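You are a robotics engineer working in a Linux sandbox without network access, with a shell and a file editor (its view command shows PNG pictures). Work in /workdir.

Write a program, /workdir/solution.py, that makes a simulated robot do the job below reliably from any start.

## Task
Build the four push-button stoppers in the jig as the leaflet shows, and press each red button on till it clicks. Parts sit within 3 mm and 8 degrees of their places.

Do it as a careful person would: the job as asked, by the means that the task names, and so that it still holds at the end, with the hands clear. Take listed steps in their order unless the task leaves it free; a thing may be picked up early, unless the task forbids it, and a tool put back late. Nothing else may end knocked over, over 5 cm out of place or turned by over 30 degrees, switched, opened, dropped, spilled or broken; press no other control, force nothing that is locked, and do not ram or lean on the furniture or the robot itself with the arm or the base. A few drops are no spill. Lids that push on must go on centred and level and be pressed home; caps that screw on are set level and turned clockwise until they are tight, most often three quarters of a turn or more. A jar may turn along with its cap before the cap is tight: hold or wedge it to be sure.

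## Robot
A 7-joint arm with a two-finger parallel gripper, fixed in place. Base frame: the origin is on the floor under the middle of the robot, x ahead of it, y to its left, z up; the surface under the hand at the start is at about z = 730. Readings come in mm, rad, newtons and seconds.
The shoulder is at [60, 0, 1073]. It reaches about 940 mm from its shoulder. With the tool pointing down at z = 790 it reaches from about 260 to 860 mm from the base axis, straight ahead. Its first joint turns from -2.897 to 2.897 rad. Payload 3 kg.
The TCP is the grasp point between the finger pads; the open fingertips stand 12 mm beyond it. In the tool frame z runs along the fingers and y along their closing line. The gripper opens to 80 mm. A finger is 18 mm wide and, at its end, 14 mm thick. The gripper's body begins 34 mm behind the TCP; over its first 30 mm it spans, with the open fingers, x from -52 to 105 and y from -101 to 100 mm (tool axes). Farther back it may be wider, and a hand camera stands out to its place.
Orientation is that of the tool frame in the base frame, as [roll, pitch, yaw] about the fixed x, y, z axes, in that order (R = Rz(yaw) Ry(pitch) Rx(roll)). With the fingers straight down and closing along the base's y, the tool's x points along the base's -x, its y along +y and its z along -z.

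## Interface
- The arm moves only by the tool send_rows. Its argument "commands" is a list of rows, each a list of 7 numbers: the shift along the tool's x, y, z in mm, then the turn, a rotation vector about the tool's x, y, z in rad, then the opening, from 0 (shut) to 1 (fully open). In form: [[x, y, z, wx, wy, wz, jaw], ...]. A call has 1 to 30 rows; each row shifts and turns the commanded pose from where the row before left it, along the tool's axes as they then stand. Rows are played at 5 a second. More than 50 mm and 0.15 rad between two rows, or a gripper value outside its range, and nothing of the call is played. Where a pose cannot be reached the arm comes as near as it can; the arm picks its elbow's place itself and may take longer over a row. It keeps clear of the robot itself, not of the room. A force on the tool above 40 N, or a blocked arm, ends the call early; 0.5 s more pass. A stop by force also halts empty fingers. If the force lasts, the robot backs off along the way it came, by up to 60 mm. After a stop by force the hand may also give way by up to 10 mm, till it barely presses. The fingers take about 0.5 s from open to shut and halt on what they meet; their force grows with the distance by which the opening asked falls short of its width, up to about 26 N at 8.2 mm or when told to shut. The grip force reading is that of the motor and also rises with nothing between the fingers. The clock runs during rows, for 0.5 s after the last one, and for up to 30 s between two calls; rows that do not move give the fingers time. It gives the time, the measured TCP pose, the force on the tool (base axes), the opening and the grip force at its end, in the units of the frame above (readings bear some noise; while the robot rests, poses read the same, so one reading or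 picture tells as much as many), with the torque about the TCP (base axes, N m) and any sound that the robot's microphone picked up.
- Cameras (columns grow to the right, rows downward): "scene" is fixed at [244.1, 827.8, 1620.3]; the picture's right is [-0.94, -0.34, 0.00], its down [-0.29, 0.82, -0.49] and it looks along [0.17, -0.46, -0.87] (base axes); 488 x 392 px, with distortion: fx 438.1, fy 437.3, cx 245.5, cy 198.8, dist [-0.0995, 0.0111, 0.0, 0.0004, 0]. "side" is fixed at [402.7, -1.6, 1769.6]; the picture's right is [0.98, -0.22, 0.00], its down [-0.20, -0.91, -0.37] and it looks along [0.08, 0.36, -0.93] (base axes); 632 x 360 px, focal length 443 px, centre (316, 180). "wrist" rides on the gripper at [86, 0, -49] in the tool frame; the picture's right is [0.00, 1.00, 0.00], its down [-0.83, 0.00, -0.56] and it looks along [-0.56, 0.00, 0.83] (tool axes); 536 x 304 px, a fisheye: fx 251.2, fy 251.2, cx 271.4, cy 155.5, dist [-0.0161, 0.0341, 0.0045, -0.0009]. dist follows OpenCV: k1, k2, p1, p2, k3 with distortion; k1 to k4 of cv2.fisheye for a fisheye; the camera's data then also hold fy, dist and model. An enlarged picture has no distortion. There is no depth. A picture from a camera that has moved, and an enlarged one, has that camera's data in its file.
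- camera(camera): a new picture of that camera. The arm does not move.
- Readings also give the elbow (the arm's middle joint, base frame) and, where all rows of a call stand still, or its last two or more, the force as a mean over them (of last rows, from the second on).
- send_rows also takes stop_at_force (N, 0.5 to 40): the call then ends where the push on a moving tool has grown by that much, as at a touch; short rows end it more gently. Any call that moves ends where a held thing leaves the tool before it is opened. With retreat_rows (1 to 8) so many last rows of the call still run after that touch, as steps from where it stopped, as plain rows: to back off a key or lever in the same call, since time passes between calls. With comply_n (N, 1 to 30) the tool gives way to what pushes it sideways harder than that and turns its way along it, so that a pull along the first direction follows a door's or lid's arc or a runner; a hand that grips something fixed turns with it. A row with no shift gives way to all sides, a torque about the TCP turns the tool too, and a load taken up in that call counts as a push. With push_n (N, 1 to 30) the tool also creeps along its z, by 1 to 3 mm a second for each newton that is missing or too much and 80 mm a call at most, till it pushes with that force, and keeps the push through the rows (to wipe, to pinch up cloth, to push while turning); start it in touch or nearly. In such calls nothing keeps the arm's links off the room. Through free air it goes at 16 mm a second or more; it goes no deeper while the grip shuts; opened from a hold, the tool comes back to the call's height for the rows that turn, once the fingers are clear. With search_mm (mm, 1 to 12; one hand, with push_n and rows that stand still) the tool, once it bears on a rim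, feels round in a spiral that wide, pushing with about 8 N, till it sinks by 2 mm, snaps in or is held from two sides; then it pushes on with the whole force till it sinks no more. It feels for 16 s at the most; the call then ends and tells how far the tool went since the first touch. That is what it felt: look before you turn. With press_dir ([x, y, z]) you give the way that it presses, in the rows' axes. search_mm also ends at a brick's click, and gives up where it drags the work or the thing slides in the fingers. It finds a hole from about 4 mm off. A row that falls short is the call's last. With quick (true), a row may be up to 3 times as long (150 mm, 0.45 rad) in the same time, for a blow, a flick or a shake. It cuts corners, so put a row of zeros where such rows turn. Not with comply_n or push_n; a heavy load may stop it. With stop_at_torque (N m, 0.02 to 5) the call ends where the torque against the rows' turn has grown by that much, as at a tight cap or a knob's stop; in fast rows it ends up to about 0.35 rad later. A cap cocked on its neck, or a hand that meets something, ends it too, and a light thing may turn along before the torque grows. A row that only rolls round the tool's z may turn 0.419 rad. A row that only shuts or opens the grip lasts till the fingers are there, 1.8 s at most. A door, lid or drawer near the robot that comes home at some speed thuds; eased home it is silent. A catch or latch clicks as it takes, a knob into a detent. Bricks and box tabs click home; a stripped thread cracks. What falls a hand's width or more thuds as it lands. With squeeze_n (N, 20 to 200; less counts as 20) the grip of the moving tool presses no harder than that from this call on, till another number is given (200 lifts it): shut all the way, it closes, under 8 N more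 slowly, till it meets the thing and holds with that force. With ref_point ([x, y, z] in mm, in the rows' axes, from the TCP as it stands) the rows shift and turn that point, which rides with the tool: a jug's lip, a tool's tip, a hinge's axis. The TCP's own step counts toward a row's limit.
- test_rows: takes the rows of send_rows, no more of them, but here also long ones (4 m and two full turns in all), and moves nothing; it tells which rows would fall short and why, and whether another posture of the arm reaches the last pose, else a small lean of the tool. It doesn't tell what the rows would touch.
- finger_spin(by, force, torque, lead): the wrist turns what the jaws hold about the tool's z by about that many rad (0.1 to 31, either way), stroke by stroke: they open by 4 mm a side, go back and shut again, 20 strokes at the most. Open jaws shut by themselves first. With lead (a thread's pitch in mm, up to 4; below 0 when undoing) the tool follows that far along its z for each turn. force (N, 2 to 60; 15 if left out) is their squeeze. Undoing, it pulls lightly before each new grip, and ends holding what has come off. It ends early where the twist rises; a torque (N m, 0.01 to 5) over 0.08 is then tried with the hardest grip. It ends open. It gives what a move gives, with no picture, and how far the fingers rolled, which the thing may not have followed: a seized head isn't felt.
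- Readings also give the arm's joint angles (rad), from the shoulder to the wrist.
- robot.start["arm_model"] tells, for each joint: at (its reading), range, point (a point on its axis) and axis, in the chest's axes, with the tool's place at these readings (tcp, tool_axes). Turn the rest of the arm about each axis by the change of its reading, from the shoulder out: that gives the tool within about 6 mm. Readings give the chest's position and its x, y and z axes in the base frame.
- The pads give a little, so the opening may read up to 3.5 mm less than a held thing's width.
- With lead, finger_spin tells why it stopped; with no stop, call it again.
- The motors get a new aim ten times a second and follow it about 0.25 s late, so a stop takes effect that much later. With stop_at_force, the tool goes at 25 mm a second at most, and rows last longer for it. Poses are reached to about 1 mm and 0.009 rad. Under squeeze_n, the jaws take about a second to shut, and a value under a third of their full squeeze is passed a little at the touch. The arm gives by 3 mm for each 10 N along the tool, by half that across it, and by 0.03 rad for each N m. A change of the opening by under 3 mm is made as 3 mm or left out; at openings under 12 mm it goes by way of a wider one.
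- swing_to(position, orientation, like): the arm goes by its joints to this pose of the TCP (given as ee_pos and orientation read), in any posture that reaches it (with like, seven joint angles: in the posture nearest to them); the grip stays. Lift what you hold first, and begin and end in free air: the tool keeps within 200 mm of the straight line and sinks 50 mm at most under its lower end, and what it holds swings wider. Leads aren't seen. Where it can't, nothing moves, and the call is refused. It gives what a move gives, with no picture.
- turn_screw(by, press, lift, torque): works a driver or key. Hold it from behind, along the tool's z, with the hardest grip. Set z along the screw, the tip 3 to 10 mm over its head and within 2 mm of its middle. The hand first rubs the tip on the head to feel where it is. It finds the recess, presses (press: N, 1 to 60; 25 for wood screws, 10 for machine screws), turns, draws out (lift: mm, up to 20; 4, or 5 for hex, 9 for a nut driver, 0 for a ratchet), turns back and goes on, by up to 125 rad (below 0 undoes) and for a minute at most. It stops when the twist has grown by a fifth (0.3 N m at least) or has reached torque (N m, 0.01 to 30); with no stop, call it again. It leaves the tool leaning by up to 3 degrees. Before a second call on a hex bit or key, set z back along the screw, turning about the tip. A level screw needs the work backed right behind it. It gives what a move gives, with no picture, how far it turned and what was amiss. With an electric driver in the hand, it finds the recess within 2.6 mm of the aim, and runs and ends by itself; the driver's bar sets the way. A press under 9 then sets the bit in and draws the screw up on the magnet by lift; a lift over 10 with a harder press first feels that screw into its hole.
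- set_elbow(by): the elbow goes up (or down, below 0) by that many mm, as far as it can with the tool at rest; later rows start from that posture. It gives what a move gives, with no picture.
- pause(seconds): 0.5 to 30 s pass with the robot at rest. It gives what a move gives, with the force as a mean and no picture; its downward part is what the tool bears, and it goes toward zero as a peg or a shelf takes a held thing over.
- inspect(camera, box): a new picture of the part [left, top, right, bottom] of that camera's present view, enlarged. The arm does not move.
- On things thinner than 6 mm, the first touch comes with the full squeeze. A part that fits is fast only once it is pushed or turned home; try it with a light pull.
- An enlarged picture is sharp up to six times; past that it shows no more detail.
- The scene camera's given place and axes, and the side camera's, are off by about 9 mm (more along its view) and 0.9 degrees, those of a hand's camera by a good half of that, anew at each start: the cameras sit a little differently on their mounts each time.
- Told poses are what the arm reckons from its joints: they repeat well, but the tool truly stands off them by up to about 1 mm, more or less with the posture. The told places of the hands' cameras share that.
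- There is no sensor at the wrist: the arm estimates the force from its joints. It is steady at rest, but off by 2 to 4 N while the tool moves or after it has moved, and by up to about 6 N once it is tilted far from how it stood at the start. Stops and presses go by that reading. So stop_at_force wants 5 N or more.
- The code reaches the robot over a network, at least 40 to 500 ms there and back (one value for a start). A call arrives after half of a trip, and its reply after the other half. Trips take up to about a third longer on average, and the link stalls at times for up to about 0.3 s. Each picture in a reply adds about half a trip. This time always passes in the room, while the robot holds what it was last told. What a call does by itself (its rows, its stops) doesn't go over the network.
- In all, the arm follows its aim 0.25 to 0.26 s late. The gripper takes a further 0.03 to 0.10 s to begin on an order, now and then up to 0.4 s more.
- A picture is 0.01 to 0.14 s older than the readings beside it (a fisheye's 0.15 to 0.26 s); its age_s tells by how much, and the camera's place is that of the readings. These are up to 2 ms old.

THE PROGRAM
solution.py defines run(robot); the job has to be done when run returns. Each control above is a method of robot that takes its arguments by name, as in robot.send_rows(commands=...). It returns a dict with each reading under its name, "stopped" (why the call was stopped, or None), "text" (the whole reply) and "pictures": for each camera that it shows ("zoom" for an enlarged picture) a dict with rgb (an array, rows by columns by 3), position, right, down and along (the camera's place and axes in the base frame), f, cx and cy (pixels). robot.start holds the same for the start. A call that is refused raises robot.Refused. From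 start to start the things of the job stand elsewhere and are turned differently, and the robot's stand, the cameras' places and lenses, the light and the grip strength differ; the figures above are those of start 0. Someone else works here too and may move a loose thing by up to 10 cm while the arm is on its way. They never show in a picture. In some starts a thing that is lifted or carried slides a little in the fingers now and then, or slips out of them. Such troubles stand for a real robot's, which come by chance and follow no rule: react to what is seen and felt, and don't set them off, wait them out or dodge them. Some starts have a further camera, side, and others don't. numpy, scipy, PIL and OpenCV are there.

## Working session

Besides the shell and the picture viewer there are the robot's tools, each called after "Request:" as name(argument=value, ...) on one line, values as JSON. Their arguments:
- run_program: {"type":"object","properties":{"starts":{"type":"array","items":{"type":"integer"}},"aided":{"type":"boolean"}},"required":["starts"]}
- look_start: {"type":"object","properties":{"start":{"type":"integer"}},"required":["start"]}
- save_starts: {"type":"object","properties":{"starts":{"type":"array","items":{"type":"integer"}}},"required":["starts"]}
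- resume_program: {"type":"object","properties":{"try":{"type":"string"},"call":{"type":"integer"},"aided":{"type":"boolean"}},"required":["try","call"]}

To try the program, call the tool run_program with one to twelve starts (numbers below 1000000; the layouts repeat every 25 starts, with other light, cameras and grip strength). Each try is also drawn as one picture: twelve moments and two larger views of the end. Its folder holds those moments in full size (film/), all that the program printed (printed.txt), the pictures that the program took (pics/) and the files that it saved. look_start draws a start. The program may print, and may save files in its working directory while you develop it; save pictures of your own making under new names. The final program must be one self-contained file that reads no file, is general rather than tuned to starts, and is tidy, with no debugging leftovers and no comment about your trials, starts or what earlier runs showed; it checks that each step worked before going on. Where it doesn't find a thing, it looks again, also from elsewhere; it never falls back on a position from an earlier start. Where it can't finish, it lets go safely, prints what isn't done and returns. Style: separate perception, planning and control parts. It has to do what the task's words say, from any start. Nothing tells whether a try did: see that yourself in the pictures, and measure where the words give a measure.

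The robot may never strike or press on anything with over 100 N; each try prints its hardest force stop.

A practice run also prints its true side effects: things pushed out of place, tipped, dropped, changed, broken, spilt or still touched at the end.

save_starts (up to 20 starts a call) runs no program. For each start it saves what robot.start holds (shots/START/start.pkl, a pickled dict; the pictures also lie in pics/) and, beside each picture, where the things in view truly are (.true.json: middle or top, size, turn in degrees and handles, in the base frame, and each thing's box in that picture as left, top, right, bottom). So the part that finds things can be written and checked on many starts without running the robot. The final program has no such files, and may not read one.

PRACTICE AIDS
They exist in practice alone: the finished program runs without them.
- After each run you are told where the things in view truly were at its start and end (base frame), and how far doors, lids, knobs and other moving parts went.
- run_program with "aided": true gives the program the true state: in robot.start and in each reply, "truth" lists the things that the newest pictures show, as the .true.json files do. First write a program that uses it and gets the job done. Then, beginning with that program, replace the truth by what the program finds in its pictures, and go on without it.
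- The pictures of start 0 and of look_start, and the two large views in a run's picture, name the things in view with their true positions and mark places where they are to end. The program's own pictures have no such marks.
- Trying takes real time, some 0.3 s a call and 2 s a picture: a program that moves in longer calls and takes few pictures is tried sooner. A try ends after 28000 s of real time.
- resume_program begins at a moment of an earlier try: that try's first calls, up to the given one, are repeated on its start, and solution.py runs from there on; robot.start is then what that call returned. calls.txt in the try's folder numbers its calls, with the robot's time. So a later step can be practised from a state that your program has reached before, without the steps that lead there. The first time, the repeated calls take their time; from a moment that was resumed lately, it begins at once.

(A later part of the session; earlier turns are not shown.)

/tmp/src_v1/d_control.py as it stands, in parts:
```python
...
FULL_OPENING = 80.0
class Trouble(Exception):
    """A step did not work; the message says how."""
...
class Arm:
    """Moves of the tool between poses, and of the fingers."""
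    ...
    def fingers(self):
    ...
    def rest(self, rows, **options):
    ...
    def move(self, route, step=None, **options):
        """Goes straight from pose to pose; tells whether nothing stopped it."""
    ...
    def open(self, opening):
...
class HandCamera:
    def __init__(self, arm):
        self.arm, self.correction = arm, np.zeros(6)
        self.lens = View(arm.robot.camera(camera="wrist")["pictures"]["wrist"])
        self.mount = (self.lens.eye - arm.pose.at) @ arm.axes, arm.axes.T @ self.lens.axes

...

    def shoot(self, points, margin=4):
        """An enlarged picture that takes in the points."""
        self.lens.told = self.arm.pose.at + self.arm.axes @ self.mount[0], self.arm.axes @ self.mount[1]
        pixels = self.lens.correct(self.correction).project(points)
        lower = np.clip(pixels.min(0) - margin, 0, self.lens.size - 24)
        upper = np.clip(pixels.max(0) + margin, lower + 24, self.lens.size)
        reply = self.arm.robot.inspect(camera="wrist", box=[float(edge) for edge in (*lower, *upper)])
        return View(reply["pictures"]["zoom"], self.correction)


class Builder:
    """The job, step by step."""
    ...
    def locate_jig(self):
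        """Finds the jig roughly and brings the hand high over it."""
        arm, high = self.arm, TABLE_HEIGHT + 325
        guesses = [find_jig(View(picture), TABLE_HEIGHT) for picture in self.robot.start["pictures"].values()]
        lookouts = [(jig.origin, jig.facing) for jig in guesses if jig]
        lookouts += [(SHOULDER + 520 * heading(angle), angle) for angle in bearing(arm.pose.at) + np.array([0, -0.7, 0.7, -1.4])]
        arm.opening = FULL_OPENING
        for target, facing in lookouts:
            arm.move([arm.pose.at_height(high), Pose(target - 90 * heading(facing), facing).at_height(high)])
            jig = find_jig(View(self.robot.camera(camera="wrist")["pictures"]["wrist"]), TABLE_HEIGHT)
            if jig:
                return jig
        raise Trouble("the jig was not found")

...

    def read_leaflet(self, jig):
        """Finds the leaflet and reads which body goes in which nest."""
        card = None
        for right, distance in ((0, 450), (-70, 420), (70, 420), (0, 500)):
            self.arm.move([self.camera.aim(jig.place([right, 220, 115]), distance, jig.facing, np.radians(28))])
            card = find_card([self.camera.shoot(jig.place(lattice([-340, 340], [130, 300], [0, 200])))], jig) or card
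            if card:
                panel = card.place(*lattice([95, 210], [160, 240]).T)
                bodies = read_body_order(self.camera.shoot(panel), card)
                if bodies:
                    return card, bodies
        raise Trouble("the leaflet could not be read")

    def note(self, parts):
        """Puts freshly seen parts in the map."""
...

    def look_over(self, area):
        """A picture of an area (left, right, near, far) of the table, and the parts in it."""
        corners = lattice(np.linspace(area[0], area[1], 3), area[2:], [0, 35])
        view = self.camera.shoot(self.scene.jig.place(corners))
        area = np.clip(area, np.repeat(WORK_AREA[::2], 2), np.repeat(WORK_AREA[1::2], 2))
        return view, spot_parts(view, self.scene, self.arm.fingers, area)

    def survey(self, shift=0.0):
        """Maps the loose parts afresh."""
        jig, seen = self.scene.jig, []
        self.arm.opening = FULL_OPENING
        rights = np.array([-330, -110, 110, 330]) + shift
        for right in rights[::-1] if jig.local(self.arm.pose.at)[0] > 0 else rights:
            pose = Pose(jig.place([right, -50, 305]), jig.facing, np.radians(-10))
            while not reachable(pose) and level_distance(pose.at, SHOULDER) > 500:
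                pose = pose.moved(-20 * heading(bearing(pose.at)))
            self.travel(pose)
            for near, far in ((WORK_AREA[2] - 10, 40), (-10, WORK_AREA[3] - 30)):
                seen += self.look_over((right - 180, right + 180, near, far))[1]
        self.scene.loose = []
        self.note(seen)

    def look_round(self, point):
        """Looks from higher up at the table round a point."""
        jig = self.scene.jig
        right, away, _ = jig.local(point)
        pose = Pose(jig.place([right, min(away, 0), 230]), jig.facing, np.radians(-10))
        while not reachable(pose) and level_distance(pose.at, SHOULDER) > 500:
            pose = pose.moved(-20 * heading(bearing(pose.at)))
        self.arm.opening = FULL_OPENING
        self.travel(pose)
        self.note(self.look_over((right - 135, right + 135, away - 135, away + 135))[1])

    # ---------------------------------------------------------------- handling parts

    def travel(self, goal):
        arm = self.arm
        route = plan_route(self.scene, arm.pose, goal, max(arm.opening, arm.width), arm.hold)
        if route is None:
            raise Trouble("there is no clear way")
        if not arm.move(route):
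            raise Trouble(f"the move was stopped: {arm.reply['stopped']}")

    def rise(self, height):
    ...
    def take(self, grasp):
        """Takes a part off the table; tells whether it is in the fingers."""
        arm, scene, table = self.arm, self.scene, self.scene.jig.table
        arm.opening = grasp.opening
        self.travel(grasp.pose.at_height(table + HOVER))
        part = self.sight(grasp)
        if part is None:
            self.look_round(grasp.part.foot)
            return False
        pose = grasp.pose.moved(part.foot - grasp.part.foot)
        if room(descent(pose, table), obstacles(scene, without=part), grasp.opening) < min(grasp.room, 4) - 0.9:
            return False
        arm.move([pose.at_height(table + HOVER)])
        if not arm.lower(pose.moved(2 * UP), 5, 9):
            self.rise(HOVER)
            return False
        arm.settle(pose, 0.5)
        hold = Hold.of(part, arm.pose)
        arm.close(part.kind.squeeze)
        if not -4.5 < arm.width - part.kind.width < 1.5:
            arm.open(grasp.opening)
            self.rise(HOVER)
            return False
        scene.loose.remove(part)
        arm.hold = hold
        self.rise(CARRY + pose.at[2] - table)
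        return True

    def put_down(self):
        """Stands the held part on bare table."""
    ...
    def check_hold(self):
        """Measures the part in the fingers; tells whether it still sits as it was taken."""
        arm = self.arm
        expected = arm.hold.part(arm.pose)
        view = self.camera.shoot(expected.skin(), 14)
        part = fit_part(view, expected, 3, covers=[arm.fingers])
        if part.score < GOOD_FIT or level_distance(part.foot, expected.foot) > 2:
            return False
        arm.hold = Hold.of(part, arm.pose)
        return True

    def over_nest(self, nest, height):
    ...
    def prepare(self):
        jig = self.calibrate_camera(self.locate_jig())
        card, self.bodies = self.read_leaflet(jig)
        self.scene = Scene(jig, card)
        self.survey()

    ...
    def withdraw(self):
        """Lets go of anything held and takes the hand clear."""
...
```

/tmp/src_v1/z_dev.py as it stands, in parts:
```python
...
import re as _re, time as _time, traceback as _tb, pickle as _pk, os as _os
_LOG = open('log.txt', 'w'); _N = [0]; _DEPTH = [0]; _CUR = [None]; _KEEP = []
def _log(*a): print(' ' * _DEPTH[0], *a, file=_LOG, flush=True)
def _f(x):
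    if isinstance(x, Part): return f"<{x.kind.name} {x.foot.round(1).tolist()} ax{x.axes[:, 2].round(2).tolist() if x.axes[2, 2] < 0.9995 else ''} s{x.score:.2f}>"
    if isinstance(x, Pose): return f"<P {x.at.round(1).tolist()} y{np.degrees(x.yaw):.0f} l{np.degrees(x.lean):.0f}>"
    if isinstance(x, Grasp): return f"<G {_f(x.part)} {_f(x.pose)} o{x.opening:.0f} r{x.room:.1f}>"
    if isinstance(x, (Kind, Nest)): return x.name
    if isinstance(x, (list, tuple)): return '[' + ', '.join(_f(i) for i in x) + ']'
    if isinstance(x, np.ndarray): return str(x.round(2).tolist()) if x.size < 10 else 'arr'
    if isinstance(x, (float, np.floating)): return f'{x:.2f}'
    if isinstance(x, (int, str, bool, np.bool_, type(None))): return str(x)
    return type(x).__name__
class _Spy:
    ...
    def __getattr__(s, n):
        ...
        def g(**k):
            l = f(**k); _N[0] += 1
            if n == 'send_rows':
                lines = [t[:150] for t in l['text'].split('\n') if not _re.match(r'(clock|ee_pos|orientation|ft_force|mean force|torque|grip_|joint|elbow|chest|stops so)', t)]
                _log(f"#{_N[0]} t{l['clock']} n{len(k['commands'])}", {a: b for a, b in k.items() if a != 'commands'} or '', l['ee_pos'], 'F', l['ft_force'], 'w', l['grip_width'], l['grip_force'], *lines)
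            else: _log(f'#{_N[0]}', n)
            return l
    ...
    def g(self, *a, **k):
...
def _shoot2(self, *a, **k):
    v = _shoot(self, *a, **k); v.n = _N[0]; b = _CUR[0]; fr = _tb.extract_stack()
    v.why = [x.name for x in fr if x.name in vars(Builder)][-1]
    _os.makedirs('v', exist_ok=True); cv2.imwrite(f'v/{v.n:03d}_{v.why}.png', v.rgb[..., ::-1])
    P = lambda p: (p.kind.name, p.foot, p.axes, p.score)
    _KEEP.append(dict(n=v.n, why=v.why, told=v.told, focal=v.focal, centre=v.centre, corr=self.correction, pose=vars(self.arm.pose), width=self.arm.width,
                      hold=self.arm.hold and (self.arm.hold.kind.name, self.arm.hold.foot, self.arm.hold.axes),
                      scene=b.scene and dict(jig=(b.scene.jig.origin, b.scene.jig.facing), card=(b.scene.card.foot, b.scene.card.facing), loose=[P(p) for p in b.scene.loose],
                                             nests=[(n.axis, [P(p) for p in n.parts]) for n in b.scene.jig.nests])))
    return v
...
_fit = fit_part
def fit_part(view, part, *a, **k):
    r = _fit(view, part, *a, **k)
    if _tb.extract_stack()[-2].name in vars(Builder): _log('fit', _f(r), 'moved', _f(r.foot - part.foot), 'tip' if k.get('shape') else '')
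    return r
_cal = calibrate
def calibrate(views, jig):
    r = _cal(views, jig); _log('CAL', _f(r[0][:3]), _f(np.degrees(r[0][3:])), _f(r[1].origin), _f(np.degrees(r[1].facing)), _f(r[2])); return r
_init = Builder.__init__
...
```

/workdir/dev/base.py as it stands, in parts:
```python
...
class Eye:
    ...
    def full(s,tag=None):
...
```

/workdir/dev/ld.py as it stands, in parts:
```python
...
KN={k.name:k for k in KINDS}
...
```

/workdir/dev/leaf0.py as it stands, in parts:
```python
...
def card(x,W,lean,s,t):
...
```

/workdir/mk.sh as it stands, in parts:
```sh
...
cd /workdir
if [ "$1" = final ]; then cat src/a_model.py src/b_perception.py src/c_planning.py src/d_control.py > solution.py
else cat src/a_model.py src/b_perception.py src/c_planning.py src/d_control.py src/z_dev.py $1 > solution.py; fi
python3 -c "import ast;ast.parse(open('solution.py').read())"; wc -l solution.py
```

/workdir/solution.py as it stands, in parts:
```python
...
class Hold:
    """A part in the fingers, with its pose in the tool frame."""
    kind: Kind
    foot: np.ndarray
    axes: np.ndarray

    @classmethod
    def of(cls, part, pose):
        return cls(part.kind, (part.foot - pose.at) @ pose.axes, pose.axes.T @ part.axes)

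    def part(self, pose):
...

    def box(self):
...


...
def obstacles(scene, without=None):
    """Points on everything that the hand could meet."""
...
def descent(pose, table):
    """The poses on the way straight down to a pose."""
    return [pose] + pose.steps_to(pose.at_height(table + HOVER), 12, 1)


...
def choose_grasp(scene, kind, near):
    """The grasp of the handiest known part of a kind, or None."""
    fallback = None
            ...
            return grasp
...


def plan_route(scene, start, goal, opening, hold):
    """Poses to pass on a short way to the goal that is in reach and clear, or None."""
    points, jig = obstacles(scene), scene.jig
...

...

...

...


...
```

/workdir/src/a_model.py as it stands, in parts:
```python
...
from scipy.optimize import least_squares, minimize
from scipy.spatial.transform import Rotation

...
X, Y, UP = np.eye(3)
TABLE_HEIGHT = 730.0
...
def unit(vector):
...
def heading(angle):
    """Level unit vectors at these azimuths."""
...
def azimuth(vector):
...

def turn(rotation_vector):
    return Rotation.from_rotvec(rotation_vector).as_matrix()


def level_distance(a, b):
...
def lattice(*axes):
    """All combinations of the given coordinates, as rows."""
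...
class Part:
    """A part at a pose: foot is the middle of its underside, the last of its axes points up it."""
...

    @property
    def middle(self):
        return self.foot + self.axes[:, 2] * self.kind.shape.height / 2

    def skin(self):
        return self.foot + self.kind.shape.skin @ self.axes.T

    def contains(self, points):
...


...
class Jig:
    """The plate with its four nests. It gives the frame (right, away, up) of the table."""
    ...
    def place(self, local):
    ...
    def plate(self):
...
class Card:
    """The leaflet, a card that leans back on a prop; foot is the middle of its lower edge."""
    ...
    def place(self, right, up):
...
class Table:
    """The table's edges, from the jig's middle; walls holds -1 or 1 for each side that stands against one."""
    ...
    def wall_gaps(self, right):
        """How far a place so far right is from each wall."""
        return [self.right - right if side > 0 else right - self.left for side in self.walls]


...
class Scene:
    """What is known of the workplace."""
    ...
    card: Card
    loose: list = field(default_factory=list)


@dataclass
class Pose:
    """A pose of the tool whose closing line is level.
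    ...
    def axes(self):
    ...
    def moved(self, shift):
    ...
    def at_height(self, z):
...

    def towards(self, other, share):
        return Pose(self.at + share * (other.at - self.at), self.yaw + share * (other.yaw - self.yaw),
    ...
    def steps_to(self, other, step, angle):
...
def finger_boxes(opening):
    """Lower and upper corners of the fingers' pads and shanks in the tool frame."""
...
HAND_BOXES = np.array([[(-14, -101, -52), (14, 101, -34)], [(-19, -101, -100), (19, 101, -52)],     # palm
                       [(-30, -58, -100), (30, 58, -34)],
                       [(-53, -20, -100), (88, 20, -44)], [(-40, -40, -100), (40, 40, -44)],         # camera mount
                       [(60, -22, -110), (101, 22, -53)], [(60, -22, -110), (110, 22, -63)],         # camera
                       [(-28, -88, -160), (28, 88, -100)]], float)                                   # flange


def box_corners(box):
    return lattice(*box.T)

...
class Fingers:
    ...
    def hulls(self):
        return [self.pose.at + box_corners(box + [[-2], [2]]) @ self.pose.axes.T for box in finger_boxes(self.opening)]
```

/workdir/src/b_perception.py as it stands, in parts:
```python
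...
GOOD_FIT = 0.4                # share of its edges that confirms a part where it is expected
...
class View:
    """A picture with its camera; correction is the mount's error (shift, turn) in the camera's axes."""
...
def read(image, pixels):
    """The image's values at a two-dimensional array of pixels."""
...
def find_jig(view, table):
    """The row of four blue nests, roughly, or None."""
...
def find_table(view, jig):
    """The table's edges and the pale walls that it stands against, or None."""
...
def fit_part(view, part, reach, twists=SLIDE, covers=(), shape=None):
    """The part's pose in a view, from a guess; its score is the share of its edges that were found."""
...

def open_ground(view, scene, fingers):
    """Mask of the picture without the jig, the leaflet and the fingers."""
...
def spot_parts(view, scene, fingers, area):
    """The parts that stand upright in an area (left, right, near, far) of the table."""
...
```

```bash
cd /workdir; cat > src/c_planning.py <<'E'
# ======================================================================================
# Planning
# ======================================================================================

SHOULDER = np.array([60.0, 0.0, 1073.0])
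UPPER_ARM, FOREARM, FOREARM_BEND = 326.6, 392.8, 0.212
ARM_REACH = 714.0                         # from the shoulder to the wrist, with a little in hand
WRIST_BACK, WRIST_ASIDE = 207.0, 88.0     # the wrist from the TCP, along and across the tool
TWIST_RANGE = (-1.7, 3.35)                # of the tool against the forearm
FOREARM_BALLS = np.array([(0, 0, 58), (0, 78, 57), (70, 88, 44), (140, 78, 44), (200, 45, 52),
                          (265, 0, 62), (335, 0, 62)], float)       # back from the wrist, to its left, radius
HOVER = 80.0                              # height of the TCP over the table that clears all loose parts
CARRY = 68.0                              # the same for the underside of a carried part
ROOMY = 4.0                               # a gap that needs no second thought


@dataclass
class Grasp:
    part: Part
    pose: Pose
    opening: float
    room: float = 0.0


@dataclass
class Hold:
    """A part in the fingers, with its pose in the tool frame."""
    kind: Kind
    foot: np.ndarray
    axes: np.ndarray

    @classmethod
    def of(cls, part, pose):
        return cls(part.kind, (part.foot - pose.at) @ pose.axes, pose.axes.T @ part.axes)

    def part(self, pose):
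        return Part(self.kind, pose.at + pose.axes @ self.foot, pose.axes @ self.axes)

    def box(self):
        skin = self.foot + self.kind.shape.skin @ self.axes.T
        return np.array([skin.min(0), skin.max(0)])


def bearing(point):
    return azimuth(point - SHOULDER)


class Posture:
    """How the arm stands, near enough, with the tool at a pose and the elbow up."""

    def __init__(self, pose):
        along = pose.axes[:, 2]
        head = pose.at - WRIST_BACK * along
        wrist = head - WRIST_ASIDE * unit(head - SHOULDER)
        for _ in range(2):
            span, outward = np.linalg.norm(wrist - SHOULDER), heading(bearing(wrist))
            corner = np.arccos(np.clip((span ** 2 + FOREARM ** 2 - UPPER_ARM ** 2) / (2 * span * FOREARM), -1, 1))
            dip = np.arcsin((SHOULDER[2] - wrist[2]) / span) + corner + FOREARM_BEND
            lead = min(dip, 0.7, np.arctan2(-along[2], along @ outward) - 0.25)
            ahead = outward * np.cos(lead) - UP * np.sin(lead)
            inward = unit(along * (ahead @ along) - ahead)
            wrist = head + WRIST_ASIDE * inward
        left, forearm = cross(along, inward), outward * np.cos(dip) - UP * np.sin(dip)
        twist = np.arctan2(-pose.axes[:, 0] @ left, pose.axes[:, 0] @ inward)
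        twist += 2 * np.pi * round((pose.yaw - bearing(pose.at) - twist) / (2 * np.pi))
        self.reachable = (np.linalg.norm(wrist - SHOULDER) <= ARM_REACH and level_distance(head, SHOULDER) > 215
                          and TWIST_RANGE[0] <= twist <= TWIST_RANGE[1])
        self.balls = np.vstack([head + np.outer([75, 38, 0, -36], along), (head + wrist) / 2,
                                wrist - np.outer(FOREARM_BALLS[:, 0], forearm) + np.outer(FOREARM_BALLS[:, 1], left)])
        self.radii = np.concatenate([np.full(5, 54.0), FOREARM_BALLS[:, 2]])


def reachable(pose):
    return Posture(pose).reachable


class Surroundings:
    """Everything that the arm could meet, leaving out a part that it is to take."""

    def __init__(self, scene, without=None):
        self.jig, self.table = scene.jig, scene.table
        things = scene.jig.nests + [scene.card] + [part for part in scene.loose if part is not without]
        self.points = np.vstack([scene.jig.plate()] + [thing.skin() for thing in things])
        self.tree = cKDTree(self.points)

    def room(self, poses, opening, hold=None, enough=-np.inf):
        """The least gap round the arm, the hand and what it holds; no more is sought once it is under enough."""
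        boxes = np.vstack([HAND_BOXES, finger_boxes(opening)] + ([hold.box()[None]] if hold else []))
        corners = box_corners(boxes)
        lower, upper = corners.min((0, 1)) - 30, corners.max((0, 1)) + 30
        least = 30.0
        for pose in poses:
            posture = Posture(pose)
            if not posture.reachable:
                return -np.inf
            hand, balls = self.jig.local(pose.at + corners @ pose.axes.T), self.jig.local(posture.balls)
            least = min(least, hand[:len(HAND_BOXES), :, 2].min(), (balls[:, 2] - posture.radii).min(),
                        *(gaps.min() for gaps in self.table.wall_gaps(hand[..., 0])),
                        *((gaps - posture.radii).min() for gaps in self.table.wall_gaps(balls[:, 0])))
            if least >= enough:
                local = (self.points - pose.at) @ pose.axes
                local = local[((local > lower) & (local < upper)).all(1), None]
                gaps = np.maximum(np.maximum(boxes[:, 0] - local, local - boxes[:, 1]), 0)
                least = min(least, np.sqrt((gaps ** 2).sum(-1).min(initial=900.0)),
                            (self.tree.query(posture.balls)[0] - posture.radii).min())
            if least < enough:
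                break
        return least


def lowest(pose, boxes):
    return pose.at[2] + (box_corners(boxes) @ pose.axes[2]).min()


def descent(pose, table):
    """The poses on the way straight down to a pose."""
    return [pose] + pose.steps_to(pose.at_height(table + HOVER), 12, 1)


def grasp_options(scene, part, lean):
    """Ways to take an upright part with the tool leaning so far, each with how much speaks against it."""
    kind = part.kind
    for yaw in bearing(part.foot) + np.radians(np.arange(-95, 215, 5 if abs(lean) > 0.4 else 10)):
        centred = Pose(part.foot + kind.grip * UP, yaw, lean)
        centred = centred.moved(UP * max(0, scene.jig.table + 1.5 - lowest(centred, finger_boxes(0))))
        short = centred.moved(min(6, kind.shape.height / 3) * (0.6 * UP * (kind.grip > 25) - np.sign(lean) * heading(yaw)))
        for pose in (centred, short) if lean else (centred,):
            for spare in (18, 9):
                handicap = abs(yaw - scene.jig.facing) * (0.3 if lean else 1) + 3 * (lean != 0) + 4 * abs(lean)
                yield Grasp(part, pose, kind.width + spare), handicap + 1.5 * (pose is short) + (spare < 12)


def plan_grasp(scene, part, leans=(0, -15, 15, -25, 25, 35, -35, -45, -52)):
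    """The best grasp: with room round it, the tool upright if it can be, and little turning; or None."""
    around = Surroundings(scene, without=part)
    best, best_merit = None, -np.inf
    for lean in np.radians(leans):
        for grasp, handicap in sorted(grasp_options(scene, part, lean), key=lambda option: option[1]):
            needed = max(1.0, (best_merit + handicap) / 2)
            if needed < 8:
                grasp.room = around.room(descent(grasp.pose, scene.jig.table), grasp.opening, enough=needed)
                if grasp.room > needed:
                    best, best_merit = grasp, 2 * min(grasp.room, 8) - handicap
        if best and best.room > (ROOMY if lean == 0 else 6):
            break
    return best


def choose_grasp(scene, kind, near):
    """The grasp of the handiest known part of a kind, or None."""
    parts = sorted((part for part in scene.loose if part.kind is kind), key=lambda part: level_distance(part.foot, near))
    for part in parts:
        grasp = plan_grasp(scene, part, leans=[0])
        if grasp and grasp.room > ROOMY:
            return grasp
    return max(filter(None, (plan_grasp(scene, part) for part in parts)), key=lambda grasp: grasp.room, default=None)


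def in_the_open(scene, pose, reach=680):
    """The pose, moved level till it is well within reach and off the walls."""
    right = scene.jig.local(pose.at)[0]
    for side, gap in zip(scene.table.walls, scene.table.wall_gaps(right)):
        pose = pose.moved(-side * scene.jig.axes[:, 0] * max(0, 135 - gap))
    distance = level_distance(pose.at, SHOULDER)
    return pose.moved(heading(bearing(pose.at)) * (np.clip(distance, 290, reach) - distance))


def plan_route(scene, start, goal, opening, hold):
    """Poses to pass on a short way to the goal that is in reach and clear, or None."""
    around, jig = Surroundings(scene), scene.jig
    front = jig.local(scene.card.foot)[1] - 150

    def stops(pose):
        before_card = pose.moved(-jig.axes[:, 1] * max(0, jig.local(pose.at)[1] - front))
        return [[]] + [[replace(stop, lean=0.0)] for stop in
                       (in_the_open(scene, pose), before_card, in_the_open(scene, before_card))]

    routes = [[goal]]
    for lift in (0, 15, 40, 90):
        z = max(start.at[2], goal.at[2]) + lift
        first, last = start.at_height(z), goal.at_height(z)
        routes += [[first, *early, *late, last, goal] for early in stops(first) for late in stops(last)]
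    routes.sort(key=lambda route: sum(np.linalg.norm(b.at - a.at) + 1 for a, b in zip([start] + route, route)))
    ends = [around.room([pose], opening, hold) for pose in (start, goal)]
    for wanted in (12, 5):
        for route in routes:
            poses = [pose for a, b in zip([start] + route, route) for pose in a.steps_to(b, 12, 0.1)]
            leaving = [pose for pose in poses if level_distance(pose.at, start.at) < 25]
            arriving = [pose for pose in poses if level_distance(pose.at, goal.at) < 25]
            between = [pose for pose in poses if min(level_distance(pose.at, end.at) for end in (start, goal)) >= 25]
            close = min(wanted, *(max(end, 0) - 0.5 for end in ends))
            if around.room(between, opening, hold, wanted) >= wanted and around.room(arriving, opening, hold, close) >= close \
                    and (ends[0] == -np.inf or around.room(leaving, opening, hold, close) >= close):
                return route
    return None


def plan_put_down(scene, hold, pose):
    """The nearest pose that stands a held part on bare table, where it is easy to take again; or None."""
    jig, around = scene.jig, Surroundings(scene)
    left, right, near, _ = scene.table.area
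    spots = jig.place(lattice(np.arange(left + 60, right - 59, 20), np.arange(near + 45, 100, 20), [0]))
    spots = sorted((spot for spot in spots if 330 < level_distance(spot, SHOULDER) < 760), key=lambda spot: level_distance(spot, pose.at))
    footprints = cKDTree(around.points[around.points[:, 2] < jig.table + 70, :2])
    for gap in (40, 24, 12):
        for spot in spots:
            if footprints.query(spot[:2])[0] < hold.kind.shape.radius + gap:
                continue
            for swing in (0, 0.4, -0.4, 0.8, -0.8):
                goal = Pose(spot, pose.yaw + swing + (bearing(spot) - bearing(pose.at)) * (pose.lean != 0), pose.lean)
                goal = goal.moved(spot - hold.part(goal).foot)
                if around.room(descent(goal, jig.table), hold.kind.width + 14, hold, 8) >= 8:
                    again = plan_grasp(scene, Part(hold.kind, spot), leans=[0])
                    if again and again.room > ROOMY:
                        return goal
                    break
    return None


E
python3 - <<'E'
def sub(f,a,b):
    s=open(f).read(); assert s.count(a)==1,(f,a); open(f,'w').write(s.replace(a,b))
A='src/a_model.py'; B='src/b_perception.py'
sub(A,"from scipy.spatial.transform","from scipy.spatial import cKDTree\nfrom scipy.spatial.transform")
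sub(A,'''def box_corners(box):
    return lattice(*box.T)''','''CUBE = lattice([0, 1], [0, 1], [0, 1])


def box_corners(boxes):
    return boxes[:, :1] + CUBE * (boxes[:, 1:] - boxes[:, :1])''')
sub(A,"float)                                   # flange\n\n\nCUBE","float)                                   # flange\nCUBE")
sub(A,"return [self.pose.at + box_corners(box + [[-2], [2]]) @ self.pose.axes.T for box in finger_boxes(self.opening)]","return list(self.pose.at + box_corners(finger_boxes(self.opening) + [[-2], [2]]) @ self.pose.axes.T)")
sub(A,'''def turn(rotation_vector):''','''def cross(a, b):
    return np.array([a[1] * b[2] - a[2] * b[1], a[2] * b[0] - a[0] * b[2], a[0] * b[1] - a[1] * b[0]])


def turn(rotation_vector):''')
sub(A,'''        """How far a place so far right is from each wall."""
        return [self.right - right if side > 0 else right - self.left for side in self.walls]''','''        """How far a place so far right is from each wall."""
        return [2 + (self.right - right if side > 0 else right - self.left) for side in self.walls]''')
E
cat > dev/t_plan.py <<'E'
exec(open('dev/ld.py').read())
LAY=pickle.load(open('dev/layouts.pkl','rb'))
def scene_of(s):
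    o,fa,cf,cfa,P=LAY[s]; return Scene(Jig(o,fa),Table(-464,464,-246,330,[1]),Card(cf,cfa),[Part(KN[n],f) for n,f in P])
def show(sc,g): return f"y{np.degrees(g.pose.yaw-bearing(g.pose.at)):.0f} l{np.degrees(g.pose.lean):.0f} off{level_distance(g.pose.at,g.part.foot):.0f} o{g.opening-g.part.kind.width:.0f} room{g.room:.1f}"
if __name__=='__main__':
  for s in LAY:
    sc=scene_of(s); t0=time.time()
    for p in list(sc.loose):
        t=time.time(); g=plan_grasp(sc,p); dt=time.time()-t
        if g is None or g.pose.lean or g.room<5:
            print(s,p.kind.name,sc.jig.local(p.foot)[:2].round(),round(level_distance(p.foot,SHOULDER)),g and show(sc,g),f'{dt:.1f}s',end=' ')
            if g:
                t=time.time(); st=Pose(sc.jig.nests[1].floor+92*UP,sc.jig.facing); hv=g.pose.at_height(810)
                r=plan_route(sc,st,hv,g.opening,None); print('route',r and len(r),f'{time.time()-t:.1f}s',end=' ')
                if g.pose.lean:
                    sc.loose.remove(p); h=Hold.of(p,g.pose); up=g.pose.moved(CARRY*UP); t=time.time(); pd=plan_put_down(sc,h,up)
                    print('put',pd and (sc.jig.local(pd.at)[:2].round(),round(np.degrees(pd.yaw-bearing(pd.at)))),f'{time.time()-t:.1f}s',end=' ')
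                    if pd: r=plan_route(sc,up,pd.moved(CARRY*UP),p.kind.width,h); print('route',r and len(r),end='')
                    sc.loose.append(p)
            print()
E
python3 dev/t_plan.py
```

```text
0 seal [-254.  169.] 755 y55 l-15 off0 o18 room10.2 0.1s route 4 1.1s put (array([-277.,    4.]), 78) 0.0s route 1
3 button [297. 106.] 834 y165 l-15 off0 o18 room20.5 0.0s route 1 0.0s put (array([243.,  44.]), 165) 0.0s route 1
3 spring [307. 160.] 883 y175 l-45 off5 o18 room2.6 0.3s route 1 0.0s put (array([260.,  21.]), 175) 0.0s route 1
1 seal [-153.  238.] 761 y90 l-45 off3 o18 room5.2 0.7s route 4 0.2s put (array([-380.,   82.]), 90) 0.0s route 1
10 black body [419. 134.] 873 y-30 l35 off6 o18 room12.0 0.2s route 1 0.0s put (array([317.,  43.]), -53) 0.0s route 1
4 button [358.  86.] 842 y175 l-15 off6 o18 room17.7 0.0s route 1 0.0s put (array([ 359., -120.]), 175) 0.0s route 1
4 black body [308. 158.] 886 y165 l-45 off6 o18 room13.7 0.2s route 1 0.0s put (array([ 338., -120.]), 165) 0.0s route 1
4 spring [-253.  -38.] 655 y-15 l0 off0 o18 room4.7 0.1s route 1 0.0s 
6 black body [436.  99.] 837 y-50 l25 off6 o18 room6.2 0.1s route 1 0.0s put (array([357.,  44.]), -51) 0.0s route 1
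6 button [425. -84.] 696 y-45 l15 off6 o18 room6.0 0.1s route 1 0.0s put (array([377., -36.]), -46) 0.0s route 1
6 black body [332. 150.] 821 y135 l-15 off0 o18 room30.0 0.0s route 1 0.0s put (array([323.,  84.]), 135) 0.0s route 1
8 button [347. 174.] 808 y115 l-15 off0 o18 room24.4 0.0s route 3 0.0s put (array([243., -56.]), 115) 0.0s route 1
```

```bash
cd /workdir; python3 -c "
import json,glob
d=json.load(open(glob.glob('shots/0/pics/*scene.true.json')[0])); print(d['things'][:2]); print({t['name'] for t in d['things']})"
python3 - <<'E'
def sub(f,a,b):
    s=open(f).read(); assert s.count(a)==1,(f,a); open(f,'w').write(s.replace(a,b))
D='src/d_control.py'; A='src/a_model.py'; B='src/b_perception.py'; C='src/c_planning.py'; Z='src/z_dev.py'
sub(A,'''    loose: list = field(default_factory=list)
''','''    loose: list = field(default_factory=list)
    failed: list = field(default_factory=list)      # poses at which a grasp did not work
''')
sub(C,'''                yield Grasp(part, pose, kind.width + spare), handicap + 1.5 * (pose is short) + (spare < 12)''',
'''                handicap += 1.5 * (pose is short) + (spare < 12) + 6 * sum(pose.is_like(other) for other in scene.failed)
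                yield Grasp(part, pose, kind.width + spare), handicap''')
sub(A,'''    def towards(self, other, share):''','''    def is_like(self, other):
        return level_distance(self.at, other.at) < 15 and abs(self.yaw - other.yaw) < 0.4 and abs(self.lean - other.lean) < 0.1

    def towards(self, other, share):''')
sub(D,'''    def read_leaflet(self, jig):''','''    def measure_table(self, jig):
        """Finds the table's edges, and the walls beside it."""
        for away, height in ((-135, 335), (-170, 380), (-100, 400)):
            self.arm.move([Pose(jig.place([0, away, height]), jig.facing)])
            self.arm.rest(1)
            table = find_table(self.camera.whole(), jig)
            if table:
                return table
        raise Trouble("the table's edges were not found")

    def read_leaflet(self, jig):''')
sub(D,'''        self.lens = View(arm.robot.camera(camera="wrist")["pictures"]["wrist"])
''','''        self.lens = self.whole()
''')
sub(D,'''    def shoot(self, points, margin=4):''','''    def whole(self):
        return View(self.arm.robot.camera(camera="wrist")["pictures"]["wrist"], self.correction)

    def shoot(self, points, margin=4):''')
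sub(D,'''find_jig(View(self.robot.camera(camera="wrist")["pictures"]["wrist"]), TABLE_HEIGHT)''','''find_jig(self.camera.whole(), TABLE_HEIGHT)''')
s=open(D).read(); i=s.index('    def look_over'); j=s.index('    # ---------------------------------------------------------------- handling parts')
s=s[:i]+'''    def look_over(self, area):
        """A picture of an area (left, right, near, far) of the table, and the parts in it."""
        limits = self.scene.table.area
        area = np.clip(area, np.repeat(limits[::2], 2) - [25] * 4, np.repeat(limits[1::2], 2) + [25] * 4)
        view = self.camera.shoot(self.scene.jig.place(lattice(np.linspace(area[0], area[1], 3), area[2:], [0, 35])))
        area = np.clip(area, np.repeat(limits[::2], 2), np.repeat(limits[1::2], 2))
        return view, spot_parts(view, self.scene, self.arm.fingers, area)

    def survey(self, shift=0.0):
        """Maps the loose parts afresh."""
        jig, table, seen = self.scene.jig, self.scene.table, []
        self.arm.opening = FULL_OPENING
        rights = np.linspace(table.left + 135, table.right - 135, 4) + shift
        for right in rights[::-1] if jig.local(self.arm.pose.at)[0] > 0 else rights:
            self.travel(in_the_open(self.scene, Pose(jig.place([right, -50, 305]), jig.facing, np.radians(-10))))
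            for near, far in ((table.near - 5, 40), (-10, table.far - 30)):
                seen += self.look_over((right - 180, right + 180, near, far))[1]
        self.scene.loose = []
        self.note(seen)

    def look_round(self, point):
        """Looks from higher up at the table round a point."""
        jig = self.scene.jig
        right, away, _ = jig.local(point)
        self.arm.opening = FULL_OPENING
        self.travel(in_the_open(self.scene, Pose(jig.place([right, min(away, 0), 230]), jig.facing, np.radians(-10))))
        self.note(self.look_over((right - 135, right + 135, away - 135, away + 135))[1])

'''+s[j:]
open(D,'w').write(s)
sub(D,'''        if not arm.move(route):
            raise Trouble(f"the move was stopped: {arm.reply['stopped']}")
''','''        if not arm.move(route) or np.linalg.norm(arm.pose.at - goal.at) > 5:
            raise Trouble(f"a move fell short: {arm.reply['stopped']}")
''')
sub(D,'''        if room(descent(pose, table), obstacles(scene, without=part), grasp.opening) < min(grasp.room, 4) - 0.9:
            return False
        arm.move([pose.at_height(table + HOVER)])
        if not arm.lower(pose.moved(2 * UP), 5, 9):
            self.rise(HOVER)
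            return False
''','''        if Surroundings(scene, without=part).room(descent(pose, table), grasp.opening) < min(grasp.room, ROOMY) - 0.9:
            return False
        arm.move([pose.at_height(table + HOVER)])
        if not arm.lower(pose.moved(2 * UP), 5, 9):
            scene.failed.append(pose)
            self.rise(HOVER)
            return False
''')
sub(D,'''            arm.open(grasp.opening)
            self.rise(HOVER)''','''            scene.failed.append(pose)
            arm.open(grasp.opening)
            self.rise(HOVER)''')
sub(D,'''        part = fit_part(view, expected, 3, covers=[arm.fingers])
        if part.score < GOOD_FIT or level_distance(part.foot, expected.foot) > 2:
            return False
        arm.hold = Hold.of(part, arm.pose)
        return True
''','''        part = fit_held(view, expected, arm.fingers)
        if part.score < GOOD_FIT or part.tilt > 0.06 or np.linalg.norm(part.foot - expected.foot) > 3:
            return False
        arm.hold = Hold.of(part, arm.pose)
        return True
''')
sub(A,'''    def skin(self):
        return self.foot + self.kind.shape.skin @ self.axes.T
''','''    @property
    def tilt(self):
        return float(np.arccos(np.clip(self.axes[2, 2], -1, 1)))

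    def skin(self):
        return self.foot + self.kind.shape.skin @ self.axes.T
''')
sub(B,'''def open_ground(view''','''def fit_held(view, expected, fingers):
    """The pose of a held part, which may have slid along the pads or swung between them."""
    tool, squash = fingers.pose.axes, expected.kind.squash
    stretch = tool @ np.diag([1 + 0.6 * squash, 1 - squash, 1]) @ tool.T
    pressed = replace(expected, axes=stretch @ expected.axes)
    best = fit_part(view, pressed, 3, covers=[fingers])
    if best.score < 0.6 or np.linalg.norm(best.foot - expected.foot) > 1.2:
        twists = np.vstack([np.eye(6)[:3], np.concatenate([np.zeros(3), tool[:, 1] / 15])])
        for drop in (0, 3, 6, 10):
            slid = fit_part(view, replace(pressed, foot=pressed.foot - drop * UP), 5, twists, [fingers])
            if slid.score > best.score + 0.08:
                best = slid
    left, _, right = np.linalg.svd(best.axes)
    return replace(best, axes=left @ right)


def open_ground(view''')
sub(D,'''        card, self.bodies = self.read_leaflet(jig)
        self.scene = Scene(jig, card)''','''        table = self.measure_table(jig)
        card, self.bodies = self.read_leaflet(jig)
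        self.scene = Scene(jig, table, card)''')
sub(Z,'''            l = f(**k); _N[0] += 1
''','''            l = f(**k); _N[0] += 1
            if n in ('inspect', 'camera'): _TRUTH[:] = l.get('truth') or []
            if n == 'send_rows': _LAST[0] = l
''')
sub(Z,"_CUR = [None];","_CUR = [None]; _TRUTH = []; _LAST = [None];")
sub(Z,'''    r = _fit(view, part, *a, **k)
    if _tb.extract_stack()[-2].name in vars(Builder): _log('fit', _f(r), 'moved', _f(r.foot - part.foot), 'tip' if k.get('shape') else '')
    return r''','''    r = _fit(view, part, *a, **k)
    if _tb.extract_stack()[-2].name in (*vars(Builder), 'fit_held'): _log('fit', _f(r), 'moved', _f(r.foot - part.foot), 'tip' if k.get('shape') else '', _true(r))
    return r
def _true(r):
    T = [t for t in _TRUTH if r.kind.name.split()[-1] == t['name'].split()[-1] and np.linalg.norm(np.array(t['centre']) - r.middle) < 25]
    return ' '.join(f"TRUE{(np.array(t['centre']) - r.middle).round(1).tolist()} {t.get('size')}" for t in T)''')
sub(Z,"v.why = [x.name","v.truth = list(_TRUTH); v.why = [x.name")
sub(Z,"_KEEP.append(dict(n=v.n,","_KEEP.append(dict(n=v.n, truth=v.truth, q=self.arm.reply['joint angles'],")
sub(Z,"card=(b.scene.card.foot,","table=vars(b.scene.table), card=(b.scene.card.foot,")
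sub(Z,"    if isinstance(x, (Kind, Nest)): return x.name\n","    if isinstance(x, (Kind, Nest)): return x.name\n    if isinstance(x, Table): return str(x)\n")
E
cat > dev/exp6.py <<'E'

def _run(robot):
    b = Builder(robot); arm = b.arm; b.prepare(); sc = b.scene
    hard = [p for p in sc.loose if (g := plan_grasp(sc, p)) is None or g.pose.lean]
    print(len(sc.loose), _f(hard))
    for p in hard:
        p = min(sc.loose, key=lambda o: level_distance(o.foot, p.foot))
        g = plan_grasp(sc, p); ok = False
        try:
            _close = Arm.close
            def close(self, s):
                _close(self, s); print('  q', self.reply['joint angles'], self.reply['elbow'], _f(self.pose), self.width, flush=True)
                robot.camera(camera='scene')
            Arm.close = close
            ok = b.take(g); Arm.close = _close
            if ok:
                b.check_hold(); b.put_down()
        except Trouble as e: print('  trouble', e)
        print(_f(g), ok)
    b.withdraw()
E
./mk.sh dev/exp6.py
```

```text
[{'name': 'valve stem', 'centre': [357.0, 590.0, 758.0], 'size': [32.0, 32.0, 56.0], 'yaw': -42.0, 'tilt': 0, 'foot_top_z': [730.0, 786.0], 'box': [220, 290, 235, 308]}, {'name': 'valve seal', 'centre': [430.0, 669.0, 734.0], 'size': [30.0, 30.0, 9.0], 'yaw': -120.0, 'tilt': 0, 'foot_top_z': [730.0, 739.0], 'box': [171, 317, 187, 332]}]
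{'cream stopper body', 'valve seal', 'button spring', 'black stopper body', 'valve stem'}
1455 solution.py
```

Request:
run_program(starts=[6,10,4], aided=true)

```text
start 6: the program ran to its end; ended at 95 s after 65 calls; force stops 0; side effects: st body1 is still touched; picture: runs/014_start6/film.png
truly, at the start (base frame, mm): valve stem middle [191.0, 483.0, 758.0], turned -173.0 degrees; valve seal middle [327.0, 381.0, 734.0], turned 12.0 degrees; cream stopper body middle [552.0, 115.0, 749.0], turned 0.0 degrees; button spring middle [425.0, 275.0, 737.0], turned 115.0 degrees; valve stem middle [299.0, 612.0, 758.0], turned -167.0 degrees; valve seal middle [482.0, 224.0, 734.0], turned 45.0 degrees; black stopper body middle [893.0, 89.0, 749.0], turned -9.0 degrees; button spring middle [554.0, -5.0, 737.0], turned 48.0 degrees; valve stem middle [306.0, 533.0, 758.0], turned 45.0 degrees; valve seal middle [271.0, 414.0, 734.0], turned 42.0 degrees; black stopper body middle [857.0, 199.0, 749.0], turned -73.0 degrees; button spring middle [699.0, 208.0, 737.0], turned -103.0 degrees; valve stem middle [582.0, 401.0, 758.0], turned -12.0 degrees; valve seal middle [349.0, 267.0, 734.0], turned -174.0 degrees; cream stopper body middle [631.0, 355.0, 749.0], turned -144.0 degrees; button spring middle [674.0, 315.0, 737.0], turned -32.0 degrees
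truly, at the end (base frame, mm): valve stem middle [191.0, 483.0, 758.0], turned -173.0 degrees; valve seal middle [327.0, 381.0, 734.0], turned 12.0 degrees; cream stopper body middle [552.0, 115.0, 749.0], turned 0.0 degrees; button spring middle [425.0, 275.0, 737.0], turned 115.0 degrees; valve stem middle [299.0, 612.0, 758.0], turned -167.0 degrees; valve seal middle [482.0, 224.0, 734.0], turned 45.0 degrees; black stopper body middle [893.0, 90.0, 817.0], turned -9.0 degrees; button spring middle [554.0, -5.0, 737.0], turned 48.0 degrees; valve stem middle [306.0, 533.0, 758.0], turned 45.0 degrees; valve seal middle [271.0, 414.0, 734.0], turned 42.0 degrees; black stopper body middle [857.0, 199.0, 749.0], turned -73.0 degrees; button spring middle [699.0, 208.0, 737.0], turned -103.0 degrees; valve stem middle [582.0, 401.0, 758.0], turned -12.0 degrees; valve seal middle [349.0, 267.0, 734.0], turned -174.0 degrees; cream stopper body middle [631.0, 355.0, 749.0], turned -144.0 degrees; button spring middle [674.0, 315.0, 737.0], turned -32.0 degrees
25 [<button [754.7, -31.6, 729.8] ax s0.83>, <black body [892.1, 89.7, 729.8] ax s0.81>, <black body [856.0, 199.7, 729.8] ax s0.79>]
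  q [0.319, 0.916, -0.356, 1.705, 0.183, 0.401, 0.782] [351.9, 66.0, 1204.0] <P [752.3, -27.7, 747.4] y-47 l15> 32.8
<G <button [754.7, -31.6, 729.8] ax s0.83> <P [750.9, -27.4, 747.3] y-48 l15> o52 r6.9> True
  q [0.365, 1.382, -0.442, 0.782, 0.073, 0.787, 1.042] [376.0, 83.2, 1059.0] <P [888.8, 93.6, 763.0] y-44 l25> 49.2
  trouble there is no clear way
<G <black body [892.1, 89.7, 729.8] ax s0.81> <P [887.7, 93.8, 763.4] y-44 l25> o68 r6.8> True
  trouble there is no clear way
<G <black body [856.0, 199.7, 729.8] ax s0.79> <P [856.0, 199.7, 759.8] y149 l-15> o68 r30.0> False
 in g
    try: r = f(self, *a, **k)
             ~^^^^^^^^^^^^^^^
  File "solution.py", line 1347, in withdraw
    self.put_down()
    ~~~~~~~~~~~~~^^
  File "solution.py", line 1395, in g
    try: r = f(self, *a, **k)
             ~^^^^^^^^^^^^^^^
  File "solution.py", line 1228, in put_down
    self.travel(goal.moved(CARRY * UP))
    ~~~~~~~~~~~^^^^^^^^^^^^^^^^^^^^^^^^
  File "solution.py", line 1395, in g
    try: r = f(self, *a, **k)
             ~^^^^^^^^^^^^^^^
  File "solution.py", line 1172, in travel
    raise Trouble("there is no clear way")
<run_path>.Trouble: there is no clear way

start 10: the program ran to its end; ended at 79 s after 58 calls; force stops 0; side effects: none; picture: runs/014_start10/film.png
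truly, at the start (base frame, mm): valve stem middle [260.0, 404.0, 758.0], turned -69.0 degrees; valve seal middle [159.0, 563.0, 734.0], turned -60.0 degrees; cream stopper body middle [671.0, 213.0, 749.0], turned -177.0 degrees; button spring middle [468.0, 218.0, 737.0], turned 136.0 degrees; valve stem middle [520.0, 506.0, 758.0], turned -45.0 degrees; valve seal middle [206.0, 476.0, 734.0], turned -73.0 degrees; black stopper body middle [908.0, 199.0, 749.0], turned 164.0 degrees; button spring middle [220.0, 542.0, 737.0], turned -107.0 degrees; valve stem middle [303.0, 621.0, 758.0], turned -120.0 degrees; valve seal middle [355.0, 389.0, 734.0], turned -140.0 degrees; black stopper body middle [744.0, 397.0, 749.0], turned 43.0 degrees; button spring middle [698.0, 132.0, 737.0], turned -7.0 degrees; valve stem middle [298.0, 534.0, 758.0], turned 145.0 degrees; valve seal middle [503.0, 279.0, 734.0], turned -63.0 degrees; cream stopper body middle [425.0, 378.0, 749.0], turned 49.0 degrees; button spring middle [344.0, 339.0, 737.0], turned 30.0 degrees
truly, at the end (base frame, mm): valve stem middle [260.0, 404.0, 758.0], turned -69.0 degrees; valve seal middle [159.0, 563.0, 734.0], turned -60.0 degrees; cream stopper body middle [671.0, 213.0, 749.0], turned -177.0 degrees; button spring middle [468.0, 218.0, 737.0], turned 136.0 degrees; valve stem middle [520.0, 506.0, 758.0], turned -45.0 degrees; valve seal middle [206.0, 476.0, 734.0], turned -73.0 degrees; black stopper body middle [787.0, 213.0, 749.0], turned 144.0 degrees; button spring middle [220.0, 542.0, 737.0], turned -107.0 degrees; valve stem middle [303.0, 621.0, 758.0], turned -120.0 degrees; valve seal middle [355.0, 389.0, 734.0], turned -140.0 degrees; black stopper body middle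 [744.0, 397.0, 749.0], turned 43.0 degrees; button spring middle [698.0, 132.0, 737.0], turned -7.0 degrees; valve stem middle [298.0, 534.0, 758.0], turned 145.0 degrees; valve seal middle [503.0, 279.0, 734.0], turned -63.0 degrees; cream stopper body middle [425.0, 378.0, 749.0], turned 49.0 degrees; button spring middle [344.0, 339.0, 737.0], turned 30.0 degrees
20 [<black body [909.0, 201.2, 731.0] ax s0.82>]
  q [0.354, 1.4, -0.211, 0.77, -0.316, 0.503, 0.902] [371.0, 97.1, 1047.0] <P [902.6, 201.2, 764.5] y-17 l35> 49.2
<G <black body [909.0, 201.2, 731.0] ax s0.82> <P [903.3, 202.9, 764.6] y-17 l35> o68 r12.0> True

start 4: the program ran to its end; ended at 94 s after 58 calls; force stops 0; side effects: none; picture: runs/014_start4/film.png
truly, at the start (base frame, mm): valve stem middle [399.0, 605.0, 758.0], turned 116.0 degrees; valve seal middle [194.0, 500.0, 734.0], turned -45.0 degrees; cream stopper body middle [757.0, 259.0, 749.0], turned 96.0 degrees; button spring middle [599.0, 210.0, 737.0], turned -113.0 degrees; valve stem middle [213.0, 566.0, 758.0], turned 28.0 degrees; valve seal middle [326.0, 539.0, 734.0], turned 134.0 degrees; black stopper body middle [417.0, 312.0, 749.0], turned 18.0 degrees; button spring middle [367.0, 353.0, 737.0], turned 165.0 degrees; valve stem middle [301.0, 663.0, 758.0], turned 151.0 degrees; valve seal middle [502.0, 634.0, 734.0], turned 22.0 degrees; black stopper body middle [882.0, 329.0, 749.0], turned 85.0 degrees; button spring middle [346.0, 588.0, 737.0], turned 41.0 degrees; valve stem middle [460.0, 411.0, 758.0], turned -121.0 degrees; valve seal middle [619.0, 536.0, 734.0], turned -45.0 degrees; cream stopper body middle [798.0, 145.0, 749.0], turned -135.0 degrees; button spring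 middle [416.0, 457.0, 737.0], turned 28.0 degrees
truly, at the end (base frame, mm): valve stem middle [399.0, 605.0, 758.0], turned 116.0 degrees; valve seal middle [194.0, 500.0, 734.0], turned -45.0 degrees; cream stopper body middle [757.0, 259.0, 749.0], turned 96.0 degrees; button spring middle [599.0, 210.0, 737.0], turned -113.0 degrees; valve stem middle [213.0, 566.0, 758.0], turned 28.0 degrees; valve seal middle [326.0, 539.0, 734.0], turned 134.0 degrees; black stopper body middle [417.0, 312.0, 749.0], turned 18.0 degrees; button spring middle [367.0, 353.0, 737.0], turned 165.0 degrees; valve stem middle [301.0, 663.0, 758.0], turned 151.0 degrees; valve seal middle [502.0, 634.0, 734.0], turned 22.0 degrees; black stopper body middle [932.0, 295.0, 749.0], turned 86.0 degrees; button spring middle [346.0, 588.0, 737.0], turned 41.0 degrees; valve stem middle [460.0, 411.0, 758.0], turned -121.0 degrees; valve seal middle [619.0, 536.0, 734.0], turned -45.0 degrees; cream stopper body middle [798.0, 145.0, 749.0], turned -135.0 degrees; button spring middle [416.0, 457.0, 737.0], turned 28.0 degrees
20 [<black body [881.4, 329.5, 730.1] ax s0.80>, <button [865.8, 243.0, 730.1] ax s0.86>]
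<G <black body [881.4, 329.5, 730.1] ax s0.80> <P [875.8, 327.2, 763.7] y202 l-35> o68 r21.4> False
  q [0.101, 1.419, 0.447, 0.731, -0.588, 0.81, -2.864] [377.9, 68.1, 1047.0] <P [859.5, 241.0, 747.8] y192 l-15> 32.8
<G <button [865.8, 243.0, 730.1] ax s0.86> <P [860.2, 241.9, 747.6] y192 l-15> o52 r18.1> True
```

```bash
cd /workdir; tail -qn1 runs/014*/log.txt
```

```text
 real 128 cpu 14
 real 141 cpu 13
 real 152 cpu 20
```

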